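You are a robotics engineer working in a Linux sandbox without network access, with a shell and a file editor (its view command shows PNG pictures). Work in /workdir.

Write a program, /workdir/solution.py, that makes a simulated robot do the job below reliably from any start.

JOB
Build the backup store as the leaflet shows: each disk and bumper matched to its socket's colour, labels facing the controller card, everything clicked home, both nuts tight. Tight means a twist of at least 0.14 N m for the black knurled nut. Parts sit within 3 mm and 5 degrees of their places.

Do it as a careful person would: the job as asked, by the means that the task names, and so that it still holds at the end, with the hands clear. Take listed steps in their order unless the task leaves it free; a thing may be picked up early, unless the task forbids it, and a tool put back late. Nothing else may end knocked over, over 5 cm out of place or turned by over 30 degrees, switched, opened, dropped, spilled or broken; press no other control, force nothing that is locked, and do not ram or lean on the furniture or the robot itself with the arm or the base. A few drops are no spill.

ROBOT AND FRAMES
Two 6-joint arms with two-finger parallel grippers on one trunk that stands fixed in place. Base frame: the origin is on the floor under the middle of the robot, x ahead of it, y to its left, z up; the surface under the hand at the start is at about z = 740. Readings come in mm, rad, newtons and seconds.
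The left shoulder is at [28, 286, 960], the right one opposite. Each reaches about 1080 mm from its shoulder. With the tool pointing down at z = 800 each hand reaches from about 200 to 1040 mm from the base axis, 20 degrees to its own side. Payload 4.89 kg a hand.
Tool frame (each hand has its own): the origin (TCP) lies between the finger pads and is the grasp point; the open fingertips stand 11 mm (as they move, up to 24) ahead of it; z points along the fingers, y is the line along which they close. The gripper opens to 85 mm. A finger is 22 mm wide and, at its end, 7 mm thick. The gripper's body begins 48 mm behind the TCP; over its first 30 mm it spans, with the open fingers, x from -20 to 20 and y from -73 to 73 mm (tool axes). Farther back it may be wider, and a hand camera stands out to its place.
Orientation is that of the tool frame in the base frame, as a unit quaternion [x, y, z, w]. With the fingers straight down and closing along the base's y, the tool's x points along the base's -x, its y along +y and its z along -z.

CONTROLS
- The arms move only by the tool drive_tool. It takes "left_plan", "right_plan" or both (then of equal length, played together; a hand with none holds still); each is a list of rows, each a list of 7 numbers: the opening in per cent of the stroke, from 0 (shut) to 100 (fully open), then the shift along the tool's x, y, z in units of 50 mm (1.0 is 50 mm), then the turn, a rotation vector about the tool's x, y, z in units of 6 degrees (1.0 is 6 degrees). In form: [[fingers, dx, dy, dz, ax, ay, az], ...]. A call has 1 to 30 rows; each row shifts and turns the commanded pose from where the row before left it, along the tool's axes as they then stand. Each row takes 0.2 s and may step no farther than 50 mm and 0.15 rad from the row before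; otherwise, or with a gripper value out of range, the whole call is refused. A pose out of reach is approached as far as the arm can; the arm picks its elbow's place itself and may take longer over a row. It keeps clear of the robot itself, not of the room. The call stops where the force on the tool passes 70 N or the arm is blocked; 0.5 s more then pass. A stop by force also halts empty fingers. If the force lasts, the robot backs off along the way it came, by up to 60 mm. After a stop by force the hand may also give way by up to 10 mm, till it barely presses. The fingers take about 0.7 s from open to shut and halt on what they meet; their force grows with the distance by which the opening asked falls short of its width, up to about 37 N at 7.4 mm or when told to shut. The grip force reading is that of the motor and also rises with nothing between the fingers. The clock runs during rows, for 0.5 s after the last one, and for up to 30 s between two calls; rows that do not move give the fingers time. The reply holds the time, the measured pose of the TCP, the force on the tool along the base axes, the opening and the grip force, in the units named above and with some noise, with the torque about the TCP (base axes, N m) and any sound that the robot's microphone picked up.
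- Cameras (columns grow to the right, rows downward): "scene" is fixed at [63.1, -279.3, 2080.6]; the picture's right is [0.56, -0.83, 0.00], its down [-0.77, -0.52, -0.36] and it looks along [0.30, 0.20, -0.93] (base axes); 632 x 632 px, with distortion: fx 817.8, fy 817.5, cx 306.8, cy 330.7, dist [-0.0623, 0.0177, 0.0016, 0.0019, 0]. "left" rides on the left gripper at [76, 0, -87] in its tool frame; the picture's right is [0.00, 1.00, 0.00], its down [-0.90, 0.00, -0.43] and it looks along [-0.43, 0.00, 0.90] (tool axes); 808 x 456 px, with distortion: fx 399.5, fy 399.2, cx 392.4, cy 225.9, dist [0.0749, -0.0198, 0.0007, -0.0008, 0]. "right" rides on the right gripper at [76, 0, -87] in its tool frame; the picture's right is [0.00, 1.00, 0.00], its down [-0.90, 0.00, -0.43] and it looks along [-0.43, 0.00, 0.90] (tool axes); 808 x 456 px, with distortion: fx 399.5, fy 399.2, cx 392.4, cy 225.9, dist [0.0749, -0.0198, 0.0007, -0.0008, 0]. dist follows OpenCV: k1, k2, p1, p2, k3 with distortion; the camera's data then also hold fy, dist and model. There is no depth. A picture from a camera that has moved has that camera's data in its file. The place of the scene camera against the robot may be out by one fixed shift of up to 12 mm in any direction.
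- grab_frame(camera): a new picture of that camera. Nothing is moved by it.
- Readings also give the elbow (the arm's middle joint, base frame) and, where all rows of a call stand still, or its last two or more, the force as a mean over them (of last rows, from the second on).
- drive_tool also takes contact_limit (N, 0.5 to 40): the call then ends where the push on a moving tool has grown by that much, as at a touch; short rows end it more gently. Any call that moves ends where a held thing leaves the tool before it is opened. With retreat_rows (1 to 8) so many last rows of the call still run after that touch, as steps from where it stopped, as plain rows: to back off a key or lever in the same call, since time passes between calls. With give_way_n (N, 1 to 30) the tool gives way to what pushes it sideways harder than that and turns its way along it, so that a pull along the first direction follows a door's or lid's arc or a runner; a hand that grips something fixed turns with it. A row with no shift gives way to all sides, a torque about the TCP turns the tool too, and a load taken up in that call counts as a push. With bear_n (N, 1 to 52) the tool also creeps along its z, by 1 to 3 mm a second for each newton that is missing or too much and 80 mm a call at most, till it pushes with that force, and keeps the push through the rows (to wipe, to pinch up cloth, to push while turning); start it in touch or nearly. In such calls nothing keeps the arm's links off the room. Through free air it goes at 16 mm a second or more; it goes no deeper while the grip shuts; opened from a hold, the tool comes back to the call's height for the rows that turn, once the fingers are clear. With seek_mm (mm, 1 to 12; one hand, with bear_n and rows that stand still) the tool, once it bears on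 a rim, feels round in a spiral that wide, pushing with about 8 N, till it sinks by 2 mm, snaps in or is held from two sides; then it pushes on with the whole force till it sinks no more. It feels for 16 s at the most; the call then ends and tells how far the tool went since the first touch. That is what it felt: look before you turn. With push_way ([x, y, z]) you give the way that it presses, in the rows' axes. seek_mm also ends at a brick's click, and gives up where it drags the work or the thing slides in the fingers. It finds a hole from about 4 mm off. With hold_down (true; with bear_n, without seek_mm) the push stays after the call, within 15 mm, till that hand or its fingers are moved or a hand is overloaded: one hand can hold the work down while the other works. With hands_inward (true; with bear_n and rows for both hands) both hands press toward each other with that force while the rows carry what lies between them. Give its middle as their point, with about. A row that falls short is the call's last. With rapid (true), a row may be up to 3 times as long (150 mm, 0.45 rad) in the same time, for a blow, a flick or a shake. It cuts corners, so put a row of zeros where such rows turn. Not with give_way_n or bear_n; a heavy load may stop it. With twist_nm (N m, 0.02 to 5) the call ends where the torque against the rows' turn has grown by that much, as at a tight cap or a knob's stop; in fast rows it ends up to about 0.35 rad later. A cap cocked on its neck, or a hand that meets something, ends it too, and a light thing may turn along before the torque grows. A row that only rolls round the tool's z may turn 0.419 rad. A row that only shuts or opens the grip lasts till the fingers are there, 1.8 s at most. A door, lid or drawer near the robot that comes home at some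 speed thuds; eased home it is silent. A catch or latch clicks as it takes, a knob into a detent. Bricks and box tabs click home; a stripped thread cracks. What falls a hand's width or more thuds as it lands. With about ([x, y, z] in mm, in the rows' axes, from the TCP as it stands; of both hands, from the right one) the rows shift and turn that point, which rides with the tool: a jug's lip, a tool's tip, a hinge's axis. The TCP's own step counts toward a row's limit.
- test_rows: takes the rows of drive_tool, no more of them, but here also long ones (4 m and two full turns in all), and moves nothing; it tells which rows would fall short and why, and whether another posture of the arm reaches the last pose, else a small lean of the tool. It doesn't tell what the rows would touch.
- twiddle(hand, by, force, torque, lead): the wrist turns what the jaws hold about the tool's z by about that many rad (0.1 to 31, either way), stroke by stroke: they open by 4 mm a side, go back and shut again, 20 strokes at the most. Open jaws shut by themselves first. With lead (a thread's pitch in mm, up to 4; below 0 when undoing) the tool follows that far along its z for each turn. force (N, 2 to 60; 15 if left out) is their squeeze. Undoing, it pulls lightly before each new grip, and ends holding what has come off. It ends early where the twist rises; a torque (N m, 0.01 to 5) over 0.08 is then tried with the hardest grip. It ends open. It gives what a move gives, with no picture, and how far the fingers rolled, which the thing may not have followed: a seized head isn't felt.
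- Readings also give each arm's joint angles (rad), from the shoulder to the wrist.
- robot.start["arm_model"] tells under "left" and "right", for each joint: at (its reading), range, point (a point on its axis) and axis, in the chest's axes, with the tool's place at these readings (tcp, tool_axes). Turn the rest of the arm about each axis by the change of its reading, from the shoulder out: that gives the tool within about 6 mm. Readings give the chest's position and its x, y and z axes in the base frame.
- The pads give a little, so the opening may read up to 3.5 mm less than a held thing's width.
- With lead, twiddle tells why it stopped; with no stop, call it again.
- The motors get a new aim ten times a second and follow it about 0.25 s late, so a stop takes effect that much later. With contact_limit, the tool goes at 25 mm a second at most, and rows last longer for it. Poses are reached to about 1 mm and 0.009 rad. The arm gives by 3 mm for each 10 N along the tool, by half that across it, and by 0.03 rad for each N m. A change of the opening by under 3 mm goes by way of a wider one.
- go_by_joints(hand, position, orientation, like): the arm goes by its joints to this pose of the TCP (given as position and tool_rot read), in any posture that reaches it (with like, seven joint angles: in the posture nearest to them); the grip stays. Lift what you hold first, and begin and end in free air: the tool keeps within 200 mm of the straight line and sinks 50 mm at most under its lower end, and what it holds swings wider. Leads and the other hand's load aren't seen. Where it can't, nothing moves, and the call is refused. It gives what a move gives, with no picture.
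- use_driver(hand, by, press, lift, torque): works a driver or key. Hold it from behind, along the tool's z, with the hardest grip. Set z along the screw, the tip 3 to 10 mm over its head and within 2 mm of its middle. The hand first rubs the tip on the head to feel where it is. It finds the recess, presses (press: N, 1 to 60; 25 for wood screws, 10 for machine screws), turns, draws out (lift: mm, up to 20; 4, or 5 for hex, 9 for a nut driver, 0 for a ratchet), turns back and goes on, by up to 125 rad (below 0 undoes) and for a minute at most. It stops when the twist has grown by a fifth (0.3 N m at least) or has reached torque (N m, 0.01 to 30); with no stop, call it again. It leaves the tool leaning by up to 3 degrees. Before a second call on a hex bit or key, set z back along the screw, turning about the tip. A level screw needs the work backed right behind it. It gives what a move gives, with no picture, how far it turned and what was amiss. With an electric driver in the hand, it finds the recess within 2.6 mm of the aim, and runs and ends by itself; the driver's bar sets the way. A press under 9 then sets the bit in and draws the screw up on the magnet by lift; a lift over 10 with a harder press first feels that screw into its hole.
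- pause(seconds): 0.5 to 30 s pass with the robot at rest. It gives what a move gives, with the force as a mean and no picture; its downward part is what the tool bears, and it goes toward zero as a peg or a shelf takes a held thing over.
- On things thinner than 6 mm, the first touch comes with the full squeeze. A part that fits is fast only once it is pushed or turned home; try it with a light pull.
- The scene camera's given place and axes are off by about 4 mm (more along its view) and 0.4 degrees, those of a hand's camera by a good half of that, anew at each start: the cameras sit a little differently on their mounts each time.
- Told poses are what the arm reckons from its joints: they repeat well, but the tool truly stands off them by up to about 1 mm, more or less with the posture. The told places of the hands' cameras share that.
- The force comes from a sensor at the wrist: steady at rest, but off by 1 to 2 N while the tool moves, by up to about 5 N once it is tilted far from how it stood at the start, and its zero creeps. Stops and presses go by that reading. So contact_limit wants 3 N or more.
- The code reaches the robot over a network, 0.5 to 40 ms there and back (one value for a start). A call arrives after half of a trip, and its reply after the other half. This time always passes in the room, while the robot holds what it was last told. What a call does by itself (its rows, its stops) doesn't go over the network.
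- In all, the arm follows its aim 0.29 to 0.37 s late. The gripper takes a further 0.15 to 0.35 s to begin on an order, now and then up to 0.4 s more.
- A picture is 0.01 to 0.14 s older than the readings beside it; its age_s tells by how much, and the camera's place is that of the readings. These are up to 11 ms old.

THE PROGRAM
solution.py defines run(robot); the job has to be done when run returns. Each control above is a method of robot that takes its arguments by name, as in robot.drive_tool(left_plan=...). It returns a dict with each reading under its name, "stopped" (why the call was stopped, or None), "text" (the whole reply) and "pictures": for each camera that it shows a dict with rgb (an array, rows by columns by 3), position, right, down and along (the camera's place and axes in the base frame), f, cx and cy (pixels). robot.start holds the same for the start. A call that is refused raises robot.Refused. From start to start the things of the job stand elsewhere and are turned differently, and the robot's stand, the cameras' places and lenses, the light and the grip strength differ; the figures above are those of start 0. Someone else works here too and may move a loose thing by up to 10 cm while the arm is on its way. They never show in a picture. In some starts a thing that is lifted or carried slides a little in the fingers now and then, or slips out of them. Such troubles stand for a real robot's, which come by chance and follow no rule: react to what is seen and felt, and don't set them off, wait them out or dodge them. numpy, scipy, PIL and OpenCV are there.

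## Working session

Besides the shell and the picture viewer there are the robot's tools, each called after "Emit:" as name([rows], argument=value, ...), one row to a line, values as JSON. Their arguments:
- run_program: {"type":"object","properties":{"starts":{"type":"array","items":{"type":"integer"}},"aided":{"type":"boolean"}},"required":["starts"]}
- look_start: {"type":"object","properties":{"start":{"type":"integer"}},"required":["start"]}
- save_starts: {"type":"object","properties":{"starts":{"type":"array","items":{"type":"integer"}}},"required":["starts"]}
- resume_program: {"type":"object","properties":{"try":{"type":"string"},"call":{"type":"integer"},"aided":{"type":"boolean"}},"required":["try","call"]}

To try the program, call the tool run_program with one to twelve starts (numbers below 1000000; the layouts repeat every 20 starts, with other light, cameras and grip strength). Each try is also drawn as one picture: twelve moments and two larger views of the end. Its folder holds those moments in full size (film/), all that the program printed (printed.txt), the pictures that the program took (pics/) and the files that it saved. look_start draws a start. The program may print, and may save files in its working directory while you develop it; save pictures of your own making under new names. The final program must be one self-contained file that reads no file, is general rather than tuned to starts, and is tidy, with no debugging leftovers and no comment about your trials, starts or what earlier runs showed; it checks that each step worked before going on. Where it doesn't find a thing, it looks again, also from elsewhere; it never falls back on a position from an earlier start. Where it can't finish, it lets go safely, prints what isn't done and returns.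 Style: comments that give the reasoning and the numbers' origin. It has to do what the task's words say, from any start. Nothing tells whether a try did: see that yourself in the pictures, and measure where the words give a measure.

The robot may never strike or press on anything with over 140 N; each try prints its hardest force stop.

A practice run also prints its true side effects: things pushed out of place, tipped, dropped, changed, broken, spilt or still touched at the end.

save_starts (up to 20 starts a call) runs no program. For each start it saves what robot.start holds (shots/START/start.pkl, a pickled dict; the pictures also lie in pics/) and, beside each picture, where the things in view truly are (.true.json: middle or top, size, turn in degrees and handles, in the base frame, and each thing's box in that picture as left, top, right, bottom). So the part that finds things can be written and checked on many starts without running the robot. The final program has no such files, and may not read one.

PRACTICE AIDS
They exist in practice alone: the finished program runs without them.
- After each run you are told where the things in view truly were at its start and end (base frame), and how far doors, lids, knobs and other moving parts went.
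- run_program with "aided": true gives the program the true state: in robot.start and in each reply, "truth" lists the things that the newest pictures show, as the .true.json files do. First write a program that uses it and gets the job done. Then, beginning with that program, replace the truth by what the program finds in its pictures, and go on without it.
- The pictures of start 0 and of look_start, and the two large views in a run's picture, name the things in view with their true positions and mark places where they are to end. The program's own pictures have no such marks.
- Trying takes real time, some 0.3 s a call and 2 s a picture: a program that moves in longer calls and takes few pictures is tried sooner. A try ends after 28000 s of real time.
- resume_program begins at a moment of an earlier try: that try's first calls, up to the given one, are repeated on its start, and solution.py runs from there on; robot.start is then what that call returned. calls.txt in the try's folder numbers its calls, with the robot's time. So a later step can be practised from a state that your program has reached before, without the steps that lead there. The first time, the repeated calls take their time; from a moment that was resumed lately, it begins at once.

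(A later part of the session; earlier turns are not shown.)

Emit:
run_program(starts=[20,21,22,23,24,25,26,27,28,29,30,31], aided=true)

```text
start 20: the program ran to its end; ended at 96 s after 44 calls; force stops 0; side effects: none; picture: runs/012_start20/film.png
truly, at the start (base frame, mm): drive store base middle [484.0, -30.0, 814.0], turned -89.0 degrees; case fan middle [513.0, -241.0, 781.0], turned -90.0 degrees; white dust filter middle [513.0, -295.0, 790.0], turned -90.0 degrees; top bar middle [613.0, 172.0, 753.0], turned 86.0 degrees; drive backplane middle [354.0, -13.0, 754.0], turned -87.0 degrees; grooved wall middle [346.0, 228.0, 771.0], turned -103.0 degrees; grooved wall middle [414.0, 197.0, 771.0], turned -71.0 degrees; red controller card middle [513.0, -353.0, 786.0], turned -90.0 degrees; red banded hard disk middle [513.0, 232.0, 796.0], turned -88.0 degrees; green banded hard disk middle [516.0, 148.0, 796.0], turned -88.0 degrees; blue banded hard disk middle [511.0, 274.0, 796.0], turned -88.0 degrees; yellow banded hard disk middle [514.0, 190.0, 796.0], turned -88.0 degrees; red bumper middle [383.0, -264.0, 747.0], turned -98.0 degrees; green bumper middle [646.0, -344.0, 747.0], turned -89.0 degrees; blue bumper middle [607.0, -271.0, 747.0], turned -161.0 degrees; yellow bumper middle [364.0, -388.0, 747.0], turned -127.0 degrees
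truly, at the end (base frame, mm): drive store base middle [484.0, -30.0, 814.0], turned -89.0 degrees; case fan middle [513.0, -241.0, 781.0], turned -90.0 degrees; white dust filter middle [513.0, -295.0, 790.0], turned -90.0 degrees; top bar middle [613.0, 172.0, 753.0], turned 86.0 degrees; drive backplane middle [354.0, -13.0, 754.0], turned -87.0 degrees; grooved wall middle [346.0, 228.0, 771.0], turned -103.0 degrees; grooved wall middle [414.0, 197.0, 771.0], turned -71.0 degrees; red controller card middle [513.0, -353.0, 786.0], turned -90.0 degrees; red banded hard disk middle [513.0, 232.0, 796.0], turned -88.0 degrees; green banded hard disk middle [516.0, 148.0, 796.0], turned -88.0 degrees; blue banded hard disk middle [511.0, 274.0, 796.0], turned -88.0 degrees; yellow banded hard disk middle [514.0, 190.0, 796.0], turned -88.0 degrees; red bumper middle [383.0, -264.0, 747.0], turned -98.0 degrees; green bumper middle [646.0, -344.0, 747.0], turned -89.0 degrees; blue bumper middle [607.0, -271.0, 747.0], turned -161.0 degrees; yellow bumper middle [364.0, -388.0, 747.0], turned -127.0 degrees
Traceback (most recent call last):
  File "solution.py", line 1931, in run
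    try: _run(robot)
         ~~~~^^^^^^^
  File "solution.py", line 1818, in run
    step()
    ~~~~^^
  File "solution.py", line 1805, in build
    self.attempt(part, number)
    ~~~~~~~~~~~~^^^^^^^^^^^^^^
  File "solution.py", line 1852, in <lambda>
    setattr(cls, name, lambda *a, **k: f(old, *a, **k))
                                       ~^^^^^^^^^^^^^^
  File "solution.py", line 1884, in _
    if name == 'attempt': log('==', part.name, 'call', self.robot.n); _pk.dump(state(), open('state_%04d.pk' % self.robot.n, 'wb'))
                                                       ^^^^^^^^^^
AttributeError: 'Job' object has no attribute 'robot'

start 21: the program ran to its end; ended at 99 s after 44 calls; force stops 0; side effects: none; picture: runs/012_start21/film.png
truly, at the start (base frame, mm): drive store base middle [453.0, -116.0, 814.0], turned -92.0 degrees; case fan middle [463.0, -291.0, 781.0], turned -90.0 degrees; white dust filter middle [463.0, -345.0, 790.0], turned -90.0 degrees; top bar middle [579.0, -96.0, 753.0], turned -91.0 degrees; drive backplane middle [326.0, -8.0, 754.0], turned -97.0 degrees; grooved wall middle [302.0, 138.0, 771.0], turned -88.0 degrees; grooved wall middle [354.0, 179.0, 771.0], turned -111.0 degrees; red controller card middle [463.0, -403.0, 786.0], turned -90.0 degrees; red banded hard disk middle [488.0, 174.0, 796.0], turned -69.0 degrees; green banded hard disk middle [518.0, 95.0, 796.0], turned -69.0 degrees; blue banded hard disk middle [473.0, 213.0, 796.0], turned -69.0 degrees; yellow banded hard disk middle [503.0, 135.0, 796.0], turned -69.0 degrees; red bumper middle [604.0, -302.0, 747.0], turned 118.0 degrees; green bumper middle [331.0, -311.0, 747.0], turned -103.0 degrees; blue bumper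 middle [626.0, -371.0, 747.0], turned 86.0 degrees; yellow bumper middle [405.0, -477.0, 747.0], turned -55.0 degrees
truly, at the end (base frame, mm): drive store base middle [453.0, -116.0, 814.0], turned -92.0 degrees; case fan middle [463.0, -291.0, 781.0], turned -90.0 degrees; white dust filter middle [463.0, -345.0, 790.0], turned -90.0 degrees; top bar middle [579.0, -96.0, 753.0], turned -91.0 degrees; drive backplane middle [326.0, -8.0, 754.0], turned -97.0 degrees; grooved wall middle [302.0, 138.0, 771.0], turned -88.0 degrees; grooved wall middle [354.0, 179.0, 771.0], turned -111.0 degrees; red controller card middle [463.0, -403.0, 786.0], turned -90.0 degrees; red banded hard disk middle [488.0, 174.0, 796.0], turned -69.0 degrees; green banded hard disk middle [518.0, 95.0, 796.0], turned -69.0 degrees; blue banded hard disk middle [473.0, 213.0, 796.0], turned -69.0 degrees; yellow banded hard disk middle [503.0, 135.0, 796.0], turned -69.0 degrees; red bumper middle [604.0, -302.0, 747.0], turned 118.0 degrees; green bumper middle [331.0, -311.0, 747.0], turned -103.0 degrees; blue bumper middle [626.0, -371.0, 747.0], turned 86.0 degrees; yellow bumper middle [405.0, -477.0, 747.0], turned -55.0 degrees
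Traceback (most recent call last):
  File "solution.py", line 1931, in run
    try: _run(robot)
         ~~~~^^^^^^^
  File "solution.py", line 1818, in run
    step()
    ~~~~^^
  File "solution.py", line 1805, in build
    self.attempt(part, number)
    ~~~~~~~~~~~~^^^^^^^^^^^^^^
  File "solution.py", line 1852, in <lambda>
    setattr(cls, name, lambda *a, **k: f(old, *a, **k))
                                       ~^^^^^^^^^^^^^^
  File "solution.py", line 1884, in _
    if name == 'attempt': log('==', part.name, 'call', self.robot.n); _pk.dump(state(), open('state_%04d.pk' % self.robot.n, 'wb'))
                                                       ^^^^^^^^^^
AttributeError: 'Job' object has no attribute 'robot'

start 22: the simulator could not run this start; take another

start 23: the simulator could not run this start; take another

start 24: the simulator could not run this start; take another

start 25: the program ran to its end; ended at 100 s after 44 calls; force stops 0; side effects: none; picture: runs/012_start25/film.png
truly, at the start (base frame, mm): drive store base middle [649.0, 18.0, 814.0], turned -84.0 degrees; case fan middle [654.0, -186.0, 781.0], turned -91.0 degrees; white dust filter middle [652.0, -240.0, 790.0], turned -91.0 degrees; top bar middle [776.0, -22.0, 753.0], turned -83.0 degrees; drive backplane middle [526.0, 45.0, 754.0], turned -82.0 degrees; grooved wall middle [488.0, 203.0, 771.0], turned -85.0 degrees; grooved wall middle [566.0, 227.0, 771.0], turned -76.0 degrees; red controller card middle [651.0, -298.0, 786.0], turned -91.0 degrees; red banded hard disk middle [666.0, 276.0, 796.0], turned -84.0 degrees; green banded hard disk middle [674.0, 192.0, 796.0], turned -84.0 degrees; blue banded hard disk middle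 [661.0, 317.0, 796.0], turned -84.0 degrees; yellow banded hard disk middle [670.0, 234.0, 796.0], turned -84.0 degrees; red bumper middle [511.0, -302.0, 747.0], turned -109.0 degrees; green bumper middle [731.0, -271.0, 747.0], turned -176.0 degrees; blue bumper middle [582.0, -353.0, 747.0], turned 97.0 degrees; yellow bumper middle [511.0, -153.0, 747.0], turned -93.0 degrees
truly, at the end (base frame, mm): drive store base middle [649.0, 18.0, 814.0], turned -84.0 degrees; case fan middle [654.0, -186.0, 781.0], turned -91.0 degrees; white dust filter middle [652.0, -240.0, 790.0], turned -91.0 degrees; top bar middle [776.0, -22.0, 753.0], turned -83.0 degrees; drive backplane middle [526.0, 45.0, 754.0], turned -82.0 degrees; grooved wall middle [488.0, 203.0, 771.0], turned -85.0 degrees; grooved wall middle [566.0, 227.0, 771.0], turned -76.0 degrees; red controller card middle [651.0, -298.0, 786.0], turned -91.0 degrees; red banded hard disk middle [666.0, 276.0, 796.0], turned -84.0 degrees; green banded hard disk middle [674.0, 192.0, 796.0], turned -84.0 degrees; blue banded hard disk middle [661.0, 317.0, 796.0], turned -84.0 degrees; yellow banded hard disk middle [670.0, 234.0, 796.0], turned -84.0 degrees; red bumper middle [511.0, -302.0, 747.0], turned -109.0 degrees; green bumper middle [731.0, -271.0, 747.0], turned -176.0 degrees; blue bumper middle [582.0, -353.0, 747.0], turned 97.0 degrees; yellow bumper middle [511.0, -153.0, 747.0], turned -93.0 degrees
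Traceback (most recent call last):
  File "solution.py", line 1931, in run
    try: _run(robot)
         ~~~~^^^^^^^
  File "solution.py", line 1818, in run
    step()
    ~~~~^^
  File "solution.py", line 1805, in build
    self.attempt(part, number)
    ~~~~~~~~~~~~^^^^^^^^^^^^^^
  File "solution.py", line 1852, in <lambda>
    setattr(cls, name, lambda *a, **k: f(old, *a, **k))
                                       ~^^^^^^^^^^^^^^
  File "solution.py", line 1884, in _
    if name == 'attempt': log('==', part.name, 'call', self.robot.n); _pk.dump(state(), open('state_%04d.pk' % self.robot.n, 'wb'))
                                                       ^^^^^^^^^^
AttributeError: 'Job' object has no attribute 'robot'

start 26: the simulator could not run this start; take another

start 27: the program ran to its end; ended at 102 s after 44 calls; force stops 0; side effects: none; picture: runs/012_start27/film.png
truly, at the start (base frame, mm): drive store base middle [504.0, -52.0, 814.0], turned -89.0 degrees; case fan middle [537.0, -260.0, 781.0], turned -90.0 degrees; white dust filter middle [537.0, -314.0, 790.0], turned -90.0 degrees; top bar middle [630.0, 14.0, 753.0], turned -89.0 degrees; drive backplane middle [346.0, -28.0, 754.0], turned -90.0 degrees; grooved wall middle [356.0, 175.0, 771.0], turned -87.0 degrees; grooved wall middle [417.0, 188.0, 771.0], turned -92.0 degrees; red controller card middle [537.0, -372.0, 786.0], turned -90.0 degrees; red banded hard disk middle [536.0, 220.0, 796.0], turned -87.0 degrees; green banded hard disk middle [540.0, 136.0, 796.0], turned -87.0 degrees; blue banded hard disk middle [534.0, 262.0, 796.0], turned -87.0 degrees; yellow banded hard disk middle [538.0, 178.0, 796.0], turned -87.0 degrees;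 red bumper middle [642.0, -182.0, 747.0], turned 43.0 degrees; green bumper middle [401.0, -112.0, 747.0], turned 5.0 degrees; blue bumper middle [448.0, -292.0, 747.0], turned -24.0 degrees; yellow bumper middle [382.0, -391.0, 747.0], turned 34.0 degrees
truly, at the end (base frame, mm): drive store base middle [504.0, -52.0, 814.0], turned -89.0 degrees; case fan middle [537.0, -260.0, 781.0], turned -90.0 degrees; white dust filter middle [537.0, -314.0, 790.0], turned -90.0 degrees; top bar middle [630.0, 14.0, 753.0], turned -89.0 degrees; drive backplane middle [346.0, -28.0, 754.0], turned -90.0 degrees; grooved wall middle [356.0, 175.0, 771.0], turned -87.0 degrees; grooved wall middle [417.0, 188.0, 771.0], turned -92.0 degrees; red controller card middle [537.0, -372.0, 786.0], turned -90.0 degrees; red banded hard disk middle [536.0, 220.0, 796.0], turned -87.0 degrees; green banded hard disk middle [540.0, 136.0, 796.0], turned -87.0 degrees; blue banded hard disk middle [534.0, 262.0, 796.0], turned -87.0 degrees; yellow banded hard disk middle [538.0, 178.0, 796.0], turned -87.0 degrees; red bumper middle [642.0, -182.0, 747.0], turned 43.0 degrees; green bumper middle [401.0, -112.0, 747.0], turned 5.0 degrees; blue bumper middle [448.0, -292.0, 747.0], turned -24.0 degrees; yellow bumper middle [382.0, -391.0, 747.0], turned 34.0 degrees
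Traceback (most recent call last):
  File "solution.py", line 1931, in run
    try: _run(robot)
         ~~~~^^^^^^^
  File "solution.py", line 1818, in run
    step()
    ~~~~^^
  File "solution.py", line 1805, in build
    self.attempt(part, number)
    ~~~~~~~~~~~~^^^^^^^^^^^^^^
  File "solution.py", line 1852, in <lambda>
    setattr(cls, name, lambda *a, **k: f(old, *a, **k))
                                       ~^^^^^^^^^^^^^^
  File "solution.py", line 1884, in _
    if name == 'attempt': log('==', part.name, 'call', self.robot.n); _pk.dump(state(), open('state_%04d.pk' % self.robot.n, 'wb'))
                                                       ^^^^^^^^^^
AttributeError: 'Job' object has no attribute 'robot'

start 28: the program ran to its end; ended at 92 s after 49 calls; force stops 0; side effects: none; picture: runs/012_start28/film.png
truly, at the start (base frame, mm): drive store base middle [795.0, 43.0, 814.0], turned -93.0 degrees; case fan middle [811.0, -157.0, 781.0], turned -58.0 degrees; white dust filter middle [840.0, -203.0, 790.0], turned -58.0 degrees; top bar middle [937.0, 266.0, 753.0], turned 81.0 degrees; drive backplane middle [670.0, 156.0, 754.0], turned -76.0 degrees; grooved wall middle [623.0, 309.0, 771.0], turned -88.0 degrees; grooved wall middle [693.0, 323.0, 771.0], turned -77.0 degrees; red controller card middle [871.0, -252.0, 786.0], turned -58.0 degrees; red banded hard disk middle [792.0, 295.0, 796.0], turned -91.0 degrees; green banded hard disk middle [790.0, 211.0, 796.0], turned -91.0 degrees; blue banded hard disk middle [793.0, 337.0, 796.0], turned -91.0 degrees; yellow banded hard disk middle [791.0, 253.0, 796.0], turned -91.0 degrees; red bumper middle [705.0, -220.0, 747.0], turned -84.0 degrees; green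 bumper middle [704.0, -340.0, 747.0], turned 115.0 degrees; blue bumper middle [685.0, -256.0, 747.0], turned -88.0 degrees; yellow bumper middle [653.0, -145.0, 747.0], turned -180.0 degrees
truly, at the end (base frame, mm): drive store base middle [795.0, 43.0, 814.0], turned -93.0 degrees; case fan middle [811.0, -157.0, 781.0], turned -58.0 degrees; white dust filter middle [840.0, -203.0, 790.0], turned -58.0 degrees; top bar middle [937.0, 266.0, 753.0], turned 81.0 degrees; drive backplane middle [670.0, 156.0, 754.0], turned -76.0 degrees; grooved wall middle [623.0, 309.0, 771.0], turned -88.0 degrees; grooved wall middle [693.0, 323.0, 771.0], turned -77.0 degrees; red controller card middle [871.0, -252.0, 786.0], turned -58.0 degrees; red banded hard disk middle [792.0, 295.0, 796.0], turned -91.0 degrees; green banded hard disk middle [790.0, 211.0, 796.0], turned -91.0 degrees; blue banded hard disk middle [793.0, 337.0, 796.0], turned -91.0 degrees; yellow banded hard disk middle [791.0, 253.0, 796.0], turned -91.0 degrees; red bumper middle [705.0, -220.0, 747.0], turned -84.0 degrees; green bumper middle [704.0, -340.0, 747.0], turned 115.0 degrees; blue bumper middle [685.0, -256.0, 747.0], turned -88.0 degrees; yellow bumper middle [653.0, -145.0, 747.0], turned -180.0 degrees
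Traceback (most recent call last):
  File "solution.py", line 1931, in run
    try: _run(robot)
         ~~~~^^^^^^^
  File "solution.py", line 1818, in run
    step()
    ~~~~^^
  File "solution.py", line 1805, in build
    self.attempt(part, number)
    ~~~~~~~~~~~~^^^^^^^^^^^^^^
  File "solution.py", line 1852, in <lambda>
    setattr(cls, name, lambda *a, **k: f(old, *a, **k))
                                       ~^^^^^^^^^^^^^^
  File "solution.py", line 1884, in _
    if name == 'attempt': log('==', part.name, 'call', self.robot.n); _pk.dump(state(), open('state_%04d.pk' % self.robot.n, 'wb'))
                                                       ^^^^^^^^^^
AttributeError: 'Job' object has no attribute 'robot'

start 29: the program ran to its end; ended at 98 s after 44 calls; force stops 0; side effects: none; picture: runs/012_start29/film.png
truly, at the start (base frame, mm): drive store base middle [430.0, 61.0, 814.0], turned -84.0 degrees; case fan middle [568.0, -53.0, 781.0], turned -83.0 degrees; white dust filter middle [574.0, -106.0, 790.0], turned -83.0 degrees; top bar middle [625.0, 182.0, 753.0], turned -88.0 degrees; drive backplane middle [324.0, 112.0, 754.0], turned -90.0 degrees; grooved wall middle [299.0, 280.0, 771.0], turned -66.0 degrees; grooved wall middle [386.0, 318.0, 771.0], turned -74.0 degrees; red controller card middle [581.0, -164.0, 786.0], turned -83.0 degrees; red banded hard disk middle [501.0, 323.0, 796.0], turned -96.0 degrees; green banded hard disk middle [492.0, 240.0, 796.0], turned -96.0 degrees; blue banded hard disk middle [505.0, 365.0, 796.0], turned -96.0 degrees; yellow banded hard disk middle [496.0, 281.0, 796.0], turned -96.0 degrees; red bumper middle [277.0, 99.0, 747.0], turned -177.0 degrees; green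 bumper middle [452.0, -203.0, 747.0], turned 68.0 degrees; blue bumper middle [295.0, -55.0, 747.0], turned 44.0 degrees; yellow bumper middle [328.0, -203.0, 747.0], turned -91.0 degrees
truly, at the end (base frame, mm): drive store base middle [430.0, 61.0, 814.0], turned -84.0 degrees; case fan middle [568.0, -53.0, 781.0], turned -83.0 degrees; white dust filter middle [574.0, -106.0, 790.0], turned -83.0 degrees; top bar middle [625.0, 182.0, 753.0], turned -88.0 degrees; drive backplane middle [324.0, 112.0, 754.0], turned -90.0 degrees; grooved wall middle [299.0, 280.0, 771.0], turned -66.0 degrees; grooved wall middle [386.0, 318.0, 771.0], turned -74.0 degrees; red controller card middle [581.0, -164.0, 786.0], turned -83.0 degrees; red banded hard disk middle [501.0, 323.0, 796.0], turned -96.0 degrees; green banded hard disk middle [492.0, 240.0, 796.0], turned -96.0 degrees; blue banded hard disk middle [505.0, 365.0, 796.0], turned -96.0 degrees; yellow banded hard disk middle [496.0, 281.0, 796.0], turned -96.0 degrees; red bumper middle [277.0, 99.0, 747.0], turned -177.0 degrees; green bumper middle [452.0, -203.0, 747.0], turned 68.0 degrees; blue bumper middle [295.0, -55.0, 747.0], turned 44.0 degrees; yellow bumper middle [328.0, -203.0, 747.0], turned -91.0 degrees
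Traceback (most recent call last):
  File "solution.py", line 1931, in run
    try: _run(robot)
         ~~~~^^^^^^^
  File "solution.py", line 1818, in run
    step()
    ~~~~^^
  File "solution.py", line 1805, in build
    self.attempt(part, number)
    ~~~~~~~~~~~~^^^^^^^^^^^^^^
  File "solution.py", line 1852, in <lambda>
    setattr(cls, name, lambda *a, **k: f(old, *a, **k))
                                       ~^^^^^^^^^^^^^^
  File "solution.py", line 1884, in _
    if name == 'attempt': log('==', part.name, 'call', self.robot.n); _pk.dump(state(), open('state_%04d.pk' % self.robot.n, 'wb'))
                                                       ^^^^^^^^^^
AttributeError: 'Job' object has no attribute 'robot'

start 30: the program ran to its end; ended at 96 s after 44 calls; force stops 0; side effects: none; picture: runs/012_start30/film.png
truly, at the start (base frame, mm): drive store base middle [475.0, 31.0, 814.0], turned -92.0 degrees; case fan middle [513.0, -141.0, 781.0], turned -90.0 degrees; white dust filter middle [513.0, -195.0, 790.0], turned -90.0 degrees; top bar middle [600.0, 50.0, 753.0], turned -95.0 degrees; drive backplane middle [379.0, 124.0, 754.0], turned -91.0 degrees; grooved wall middle [341.0, 296.0, 771.0], turned -95.0 degrees; grooved wall middle [435.0, 300.0, 771.0], turned -112.0 degrees; red controller card middle [513.0, -253.0, 786.0], turned -90.0 degrees; red banded hard disk middle [578.0, 324.0, 796.0], turned -107.0 degrees; green banded hard disk middle [554.0, 244.0, 796.0], turned -107.0 degrees; blue banded hard disk middle [590.0, 364.0, 796.0], turned -107.0 degrees; yellow banded hard disk middle [566.0, 284.0, 796.0], turned -107.0 degrees; red bumper middle [509.0, -332.0, 747.0], turned 77.0 degrees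; green bumper middle [363.0, 6.0, 747.0], turned -174.0 degrees; blue bumper middle [361.0, -239.0, 747.0], turned -165.0 degrees; yellow bumper middle [365.0, -157.0, 747.0], turned -62.0 degrees
truly, at the end (base frame, mm): drive store base middle [475.0, 31.0, 814.0], turned -92.0 degrees; case fan middle [513.0, -141.0, 781.0], turned -90.0 degrees; white dust filter middle [513.0, -195.0, 790.0], turned -90.0 degrees; top bar middle [600.0, 50.0, 753.0], turned -95.0 degrees; drive backplane middle [379.0, 124.0, 754.0], turned -91.0 degrees; grooved wall middle [341.0, 296.0, 771.0], turned -95.0 degrees; grooved wall middle [435.0, 300.0, 771.0], turned -112.0 degrees; red controller card middle [513.0, -253.0, 786.0], turned -90.0 degrees; red banded hard disk middle [578.0, 324.0, 796.0], turned -107.0 degrees; green banded hard disk middle [554.0, 244.0, 796.0], turned -107.0 degrees; blue banded hard disk middle [590.0, 364.0, 796.0], turned -107.0 degrees; yellow banded hard disk middle [566.0, 284.0, 796.0], turned -107.0 degrees; red bumper middle [509.0, -332.0, 747.0], turned 77.0 degrees; green bumper middle [363.0, 6.0, 747.0], turned -174.0 degrees; blue bumper middle [361.0, -239.0, 747.0], turned -165.0 degrees; yellow bumper middle [365.0, -157.0, 747.0], turned -62.0 degrees
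Traceback (most recent call last):
  File "solution.py", line 1931, in run
    try: _run(robot)
         ~~~~^^^^^^^
  File "solution.py", line 1818, in run
    step()
    ~~~~^^
  File "solution.py", line 1805, in build
    self.attempt(part, number)
    ~~~~~~~~~~~~^^^^^^^^^^^^^^
  File "solution.py", line 1852, in <lambda>
    setattr(cls, name, lambda *a, **k: f(old, *a, **k))
                                       ~^^^^^^^^^^^^^^
  File "solution.py", line 1884, in _
    if name == 'attempt': log('==', part.name, 'call', self.robot.n); _pk.dump(state(), open('state_%04d.pk' % self.robot.n, 'wb'))
                                                       ^^^^^^^^^^
AttributeError: 'Job' object has no attribute 'robot'

start 31: the program ran to its end; ended at 97 s after 44 calls; force stops 0; side effects: none; picture: runs/012_start31/film.png
truly, at the start (base frame, mm): drive store base middle [399.0, 107.0, 814.0], turned -89.0 degrees; case fan middle [449.0, -83.0, 781.0], turned -106.0 degrees; white dust filter middle [434.0, -135.0, 790.0], turned -106.0 degrees; top bar middle [525.0, 96.0, 753.0], turned -94.0 degrees; drive backplane middle [264.0, 181.0, 754.0], turned -60.0 degrees; grooved wall middle [255.0, 320.0, 771.0], turned -93.0 degrees; grooved wall middle [305.0, 341.0, 771.0], turned -71.0 degrees; red controller card middle [419.0, -191.0, 786.0], turned -106.0 degrees; red banded hard disk middle [396.0, 371.0, 796.0], turned -91.0 degrees; green banded hard disk middle [394.0, 287.0, 796.0], turned -91.0 degrees; blue banded hard disk middle [397.0, 413.0, 796.0], turned -91.0 degrees; yellow banded hard disk middle [395.0, 329.0, 796.0], turned -91.0 degrees; red bumper middle [267.0, -234.0, 747.0], turned 43.0 degrees;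 green bumper middle [379.0, -308.0, 747.0], turned 179.0 degrees; blue bumper middle [249.0, 38.0, 747.0], turned -166.0 degrees; yellow bumper middle [267.0, -144.0, 747.0], turned -92.0 degrees
truly, at the end (base frame, mm): drive store base middle [399.0, 107.0, 814.0], turned -89.0 degrees; case fan middle [449.0, -83.0, 781.0], turned -106.0 degrees; white dust filter middle [434.0, -135.0, 790.0], turned -106.0 degrees; top bar middle [525.0, 96.0, 753.0], turned -94.0 degrees; drive backplane middle [264.0, 181.0, 754.0], turned -60.0 degrees; grooved wall middle [255.0, 320.0, 771.0], turned -93.0 degrees; grooved wall middle [305.0, 341.0, 771.0], turned -71.0 degrees; red controller card middle [419.0, -191.0, 786.0], turned -106.0 degrees; red banded hard disk middle [396.0, 371.0, 796.0], turned -91.0 degrees; green banded hard disk middle [394.0, 287.0, 796.0], turned -91.0 degrees; blue banded hard disk middle [397.0, 413.0, 796.0], turned -91.0 degrees; yellow banded hard disk middle [395.0, 329.0, 796.0], turned -91.0 degrees; red bumper middle [267.0, -234.0, 747.0], turned 43.0 degrees; green bumper middle [379.0, -308.0, 747.0], turned 179.0 degrees; blue bumper middle [249.0, 38.0, 747.0], turned -166.0 degrees; yellow bumper middle [267.0, -144.0, 747.0], turned -92.0 degrees
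Traceback (most recent call last):
  File "solution.py", line 1931, in run
    try: _run(robot)
         ~~~~^^^^^^^
  File "solution.py", line 1818, in run
    step()
    ~~~~^^
  File "solution.py", line 1805, in build
    self.attempt(part, number)
    ~~~~~~~~~~~~^^^^^^^^^^^^^^
  File "solution.py", line 1852, in <lambda>
    setattr(cls, name, lambda *a, **k: f(old, *a, **k))
                                       ~^^^^^^^^^^^^^^
  File "solution.py", line 1884, in _
    if name == 'attempt': log('==', part.name, 'call', self.robot.n); _pk.dump(state(), open('state_%04d.pk' % self.robot.n, 'wb'))
                                                       ^^^^^^^^^^
AttributeError: 'Job' object has no attribute 'robot'
```

```bash
cd /workdir; ls runs | grep 012; ls runs/012_start22 2>/dev/null | head; for r in runs/012_*; do echo $r $(grep -h SURVEY $r/log.txt 2>/dev/null | cut -c1-200); done; free -m; df -h /workdir | tail -1
```

```text
012_start20
012_start21
012_start22
012_start23
012_start24
012_start25
012_start26
012_start27
012_start28
012_start29
012_start30
012_start31
001_l_survey.view
002_l_survey.view
003_l_survey.view
004_l_survey.view
005_l_survey.view
006_l_survey.view
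007_l_survey.view
008_l_survey.view
009_r_survey.view
010_r_survey.view
runs/012_start20 SURVEY cpu 115 missing [] base (485.0,-29.7,739.9 / 0.1,-0.1,-88.8) ['(0.2,1.1,3.4 / 0.2,0.2,0.3)', '(-1.6,0.8,-0.2 / 0.0,0.1,0.1)']
runs/012_start21 SURVEY cpu 113 missing [] base (452.6,-114.9,740.1 / -0.1,0.0,-92.4) ['(3.3,-1.0,-1.2 / -0.0,0.1,-0.0)', '(0.4,3.5,-3.0 / -0.3,-0.1,0.2)']
runs/012_start22
runs/012_start23
runs/012_start24
runs/012_start25 SURVEY cpu 109 missing [] base (649.1,18.0,739.6 / 0.0,-0.0,-84.0) ['(1.2,1.7,2.4 / 0.2,-0.1,0.1)', '(0.8,-0.1,2.5 / -0.1,0.0,0.2)']
runs/012_start26
runs/012_start27 SURVEY cpu 114 missing [] base (504.1,-51.4,740.1 / 0.0,-0.0,-89.1) ['(-0.4,-2.9,-0.4 / 0.0,-0.1,-0.0)', '(-2.8,3.2,0.8 / -0.2,0.1,0.1)']
runs/012_start28 SURVEY cpu 117 missing [] base (794.7,43.3,740.0 / -0.0,-0.1,-93.3) ['(-2.8,-0.7,-1.2 / -0.0,0.0,0.3)', '(-0.1,1.7,-2.9 / -0.0,0.3,0.2)']
runs/012_start29 SURVEY cpu 129 missing [] base (429.6,60.8,739.7 / -0.0,-0.0,-83.9) ['(0.0,2.7,0.1 / 0.0,0.3,0.0)', '(1.5,-0.5,-0.4 / 0.1,-0.2,0.3)']
runs/012_start30 SURVEY cpu 118 missing [] base (473.8,30.2,740.2 / -0.2,-0.1,-91.7) ['(1.1,1.6,-2.5 / -0.2,0.1,-0.2)', '(-1.1,0.9,-3.2 / -0.1,-0.0,0.4)']
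runs/012_start31 SURVEY cpu 121 missing [] base (399.6,106.7,740.0 / 0.0,-0.1,-88.5) ['(1.4,3.2,-0.1 / -0.0,-0.1,0.0)', '(1.2,-1.1,2.3 / -0.3,0.2,-0.2)']
               total        used        free      shared  buff/cache   available
Mem:            3984         367        3571          13         268        3617
Swap:              0           0           0
/dev/vda        252G  4.7G   77G   6% /
```

```bash
cd /workdir && for k in 22 23 24 26; do echo "== $k: $(ls runs/012_start$k/*.view | wc -l) views"; ls runs/012_start$k | grep -v view | tr '\n' ' '; tail -2 runs/012_start$k/log.txt | cut -c1-150; done; dmesg 2>/dev/null | grep -i -E 'oom|killed' | tail -8; ls -la --time-style=full-iso runs/012_start20/log.txt runs/012_start22/log.txt runs/012_start31/log.txt runs/012_start31/001_l_survey.view
```

```text
== 22: 14 views
log.txt pics printed.txt solution.py  95 r 450.8,-401.5,1036.9 h90 e-0.1,0.2,0.1/0.0,-0.0,0.2 F-1,-0,1 M-0.06,-0.09,0.00 w85.2 q0 
  look 014_r_survey call 44
== 23: 14 views
log.txt pics printed.txt solution.py  98 r 422.3,-341.6,1037.0 h90 e0.1,0.7,0.6/-0.1,-0.1,0.0 F-1,1,-1 M-0.07,-0.10,-0.02 w85.2 q0 
  look 014_r_survey call 44
== 24: 14 views
log.txt pics printed.txt solution.py  96 r 421.4,-358.0,1037.4 h90 e0.5,-0.6,0.6/0.0,-0.0,0.1 F0,-1,-0 M0.09,0.02,0.01 w85.3 q0 
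  look 014_r_survey call 44
== 26: 14 views
log.txt pics printed.txt solution.py  98 r 529.3,-366.8,1036.7 h90 e-0.2,0.4,-0.1/0.1,0.2,0.1 F-0,0,0 M-0.04,-0.08,0.00 w85.2 q0 
  look 014_r_survey call 44
-rw-r--r-- 1 agent agent    4206 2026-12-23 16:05:35.012912952 +0000 runs/012_start20/log.txt
-rw-r--r-- 1 agent agent    3329 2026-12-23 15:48:38.747628838 +0000 runs/012_start22/log.txt
-rw-r--r-- 1 agent agent 1109303 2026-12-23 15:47:30.327398603 +0000 runs/012_start31/001_l_survey.view
-rw-r--r-- 1 agent agent    4202 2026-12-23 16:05:34.716912966 +0000 runs/012_start31/log.txt
```

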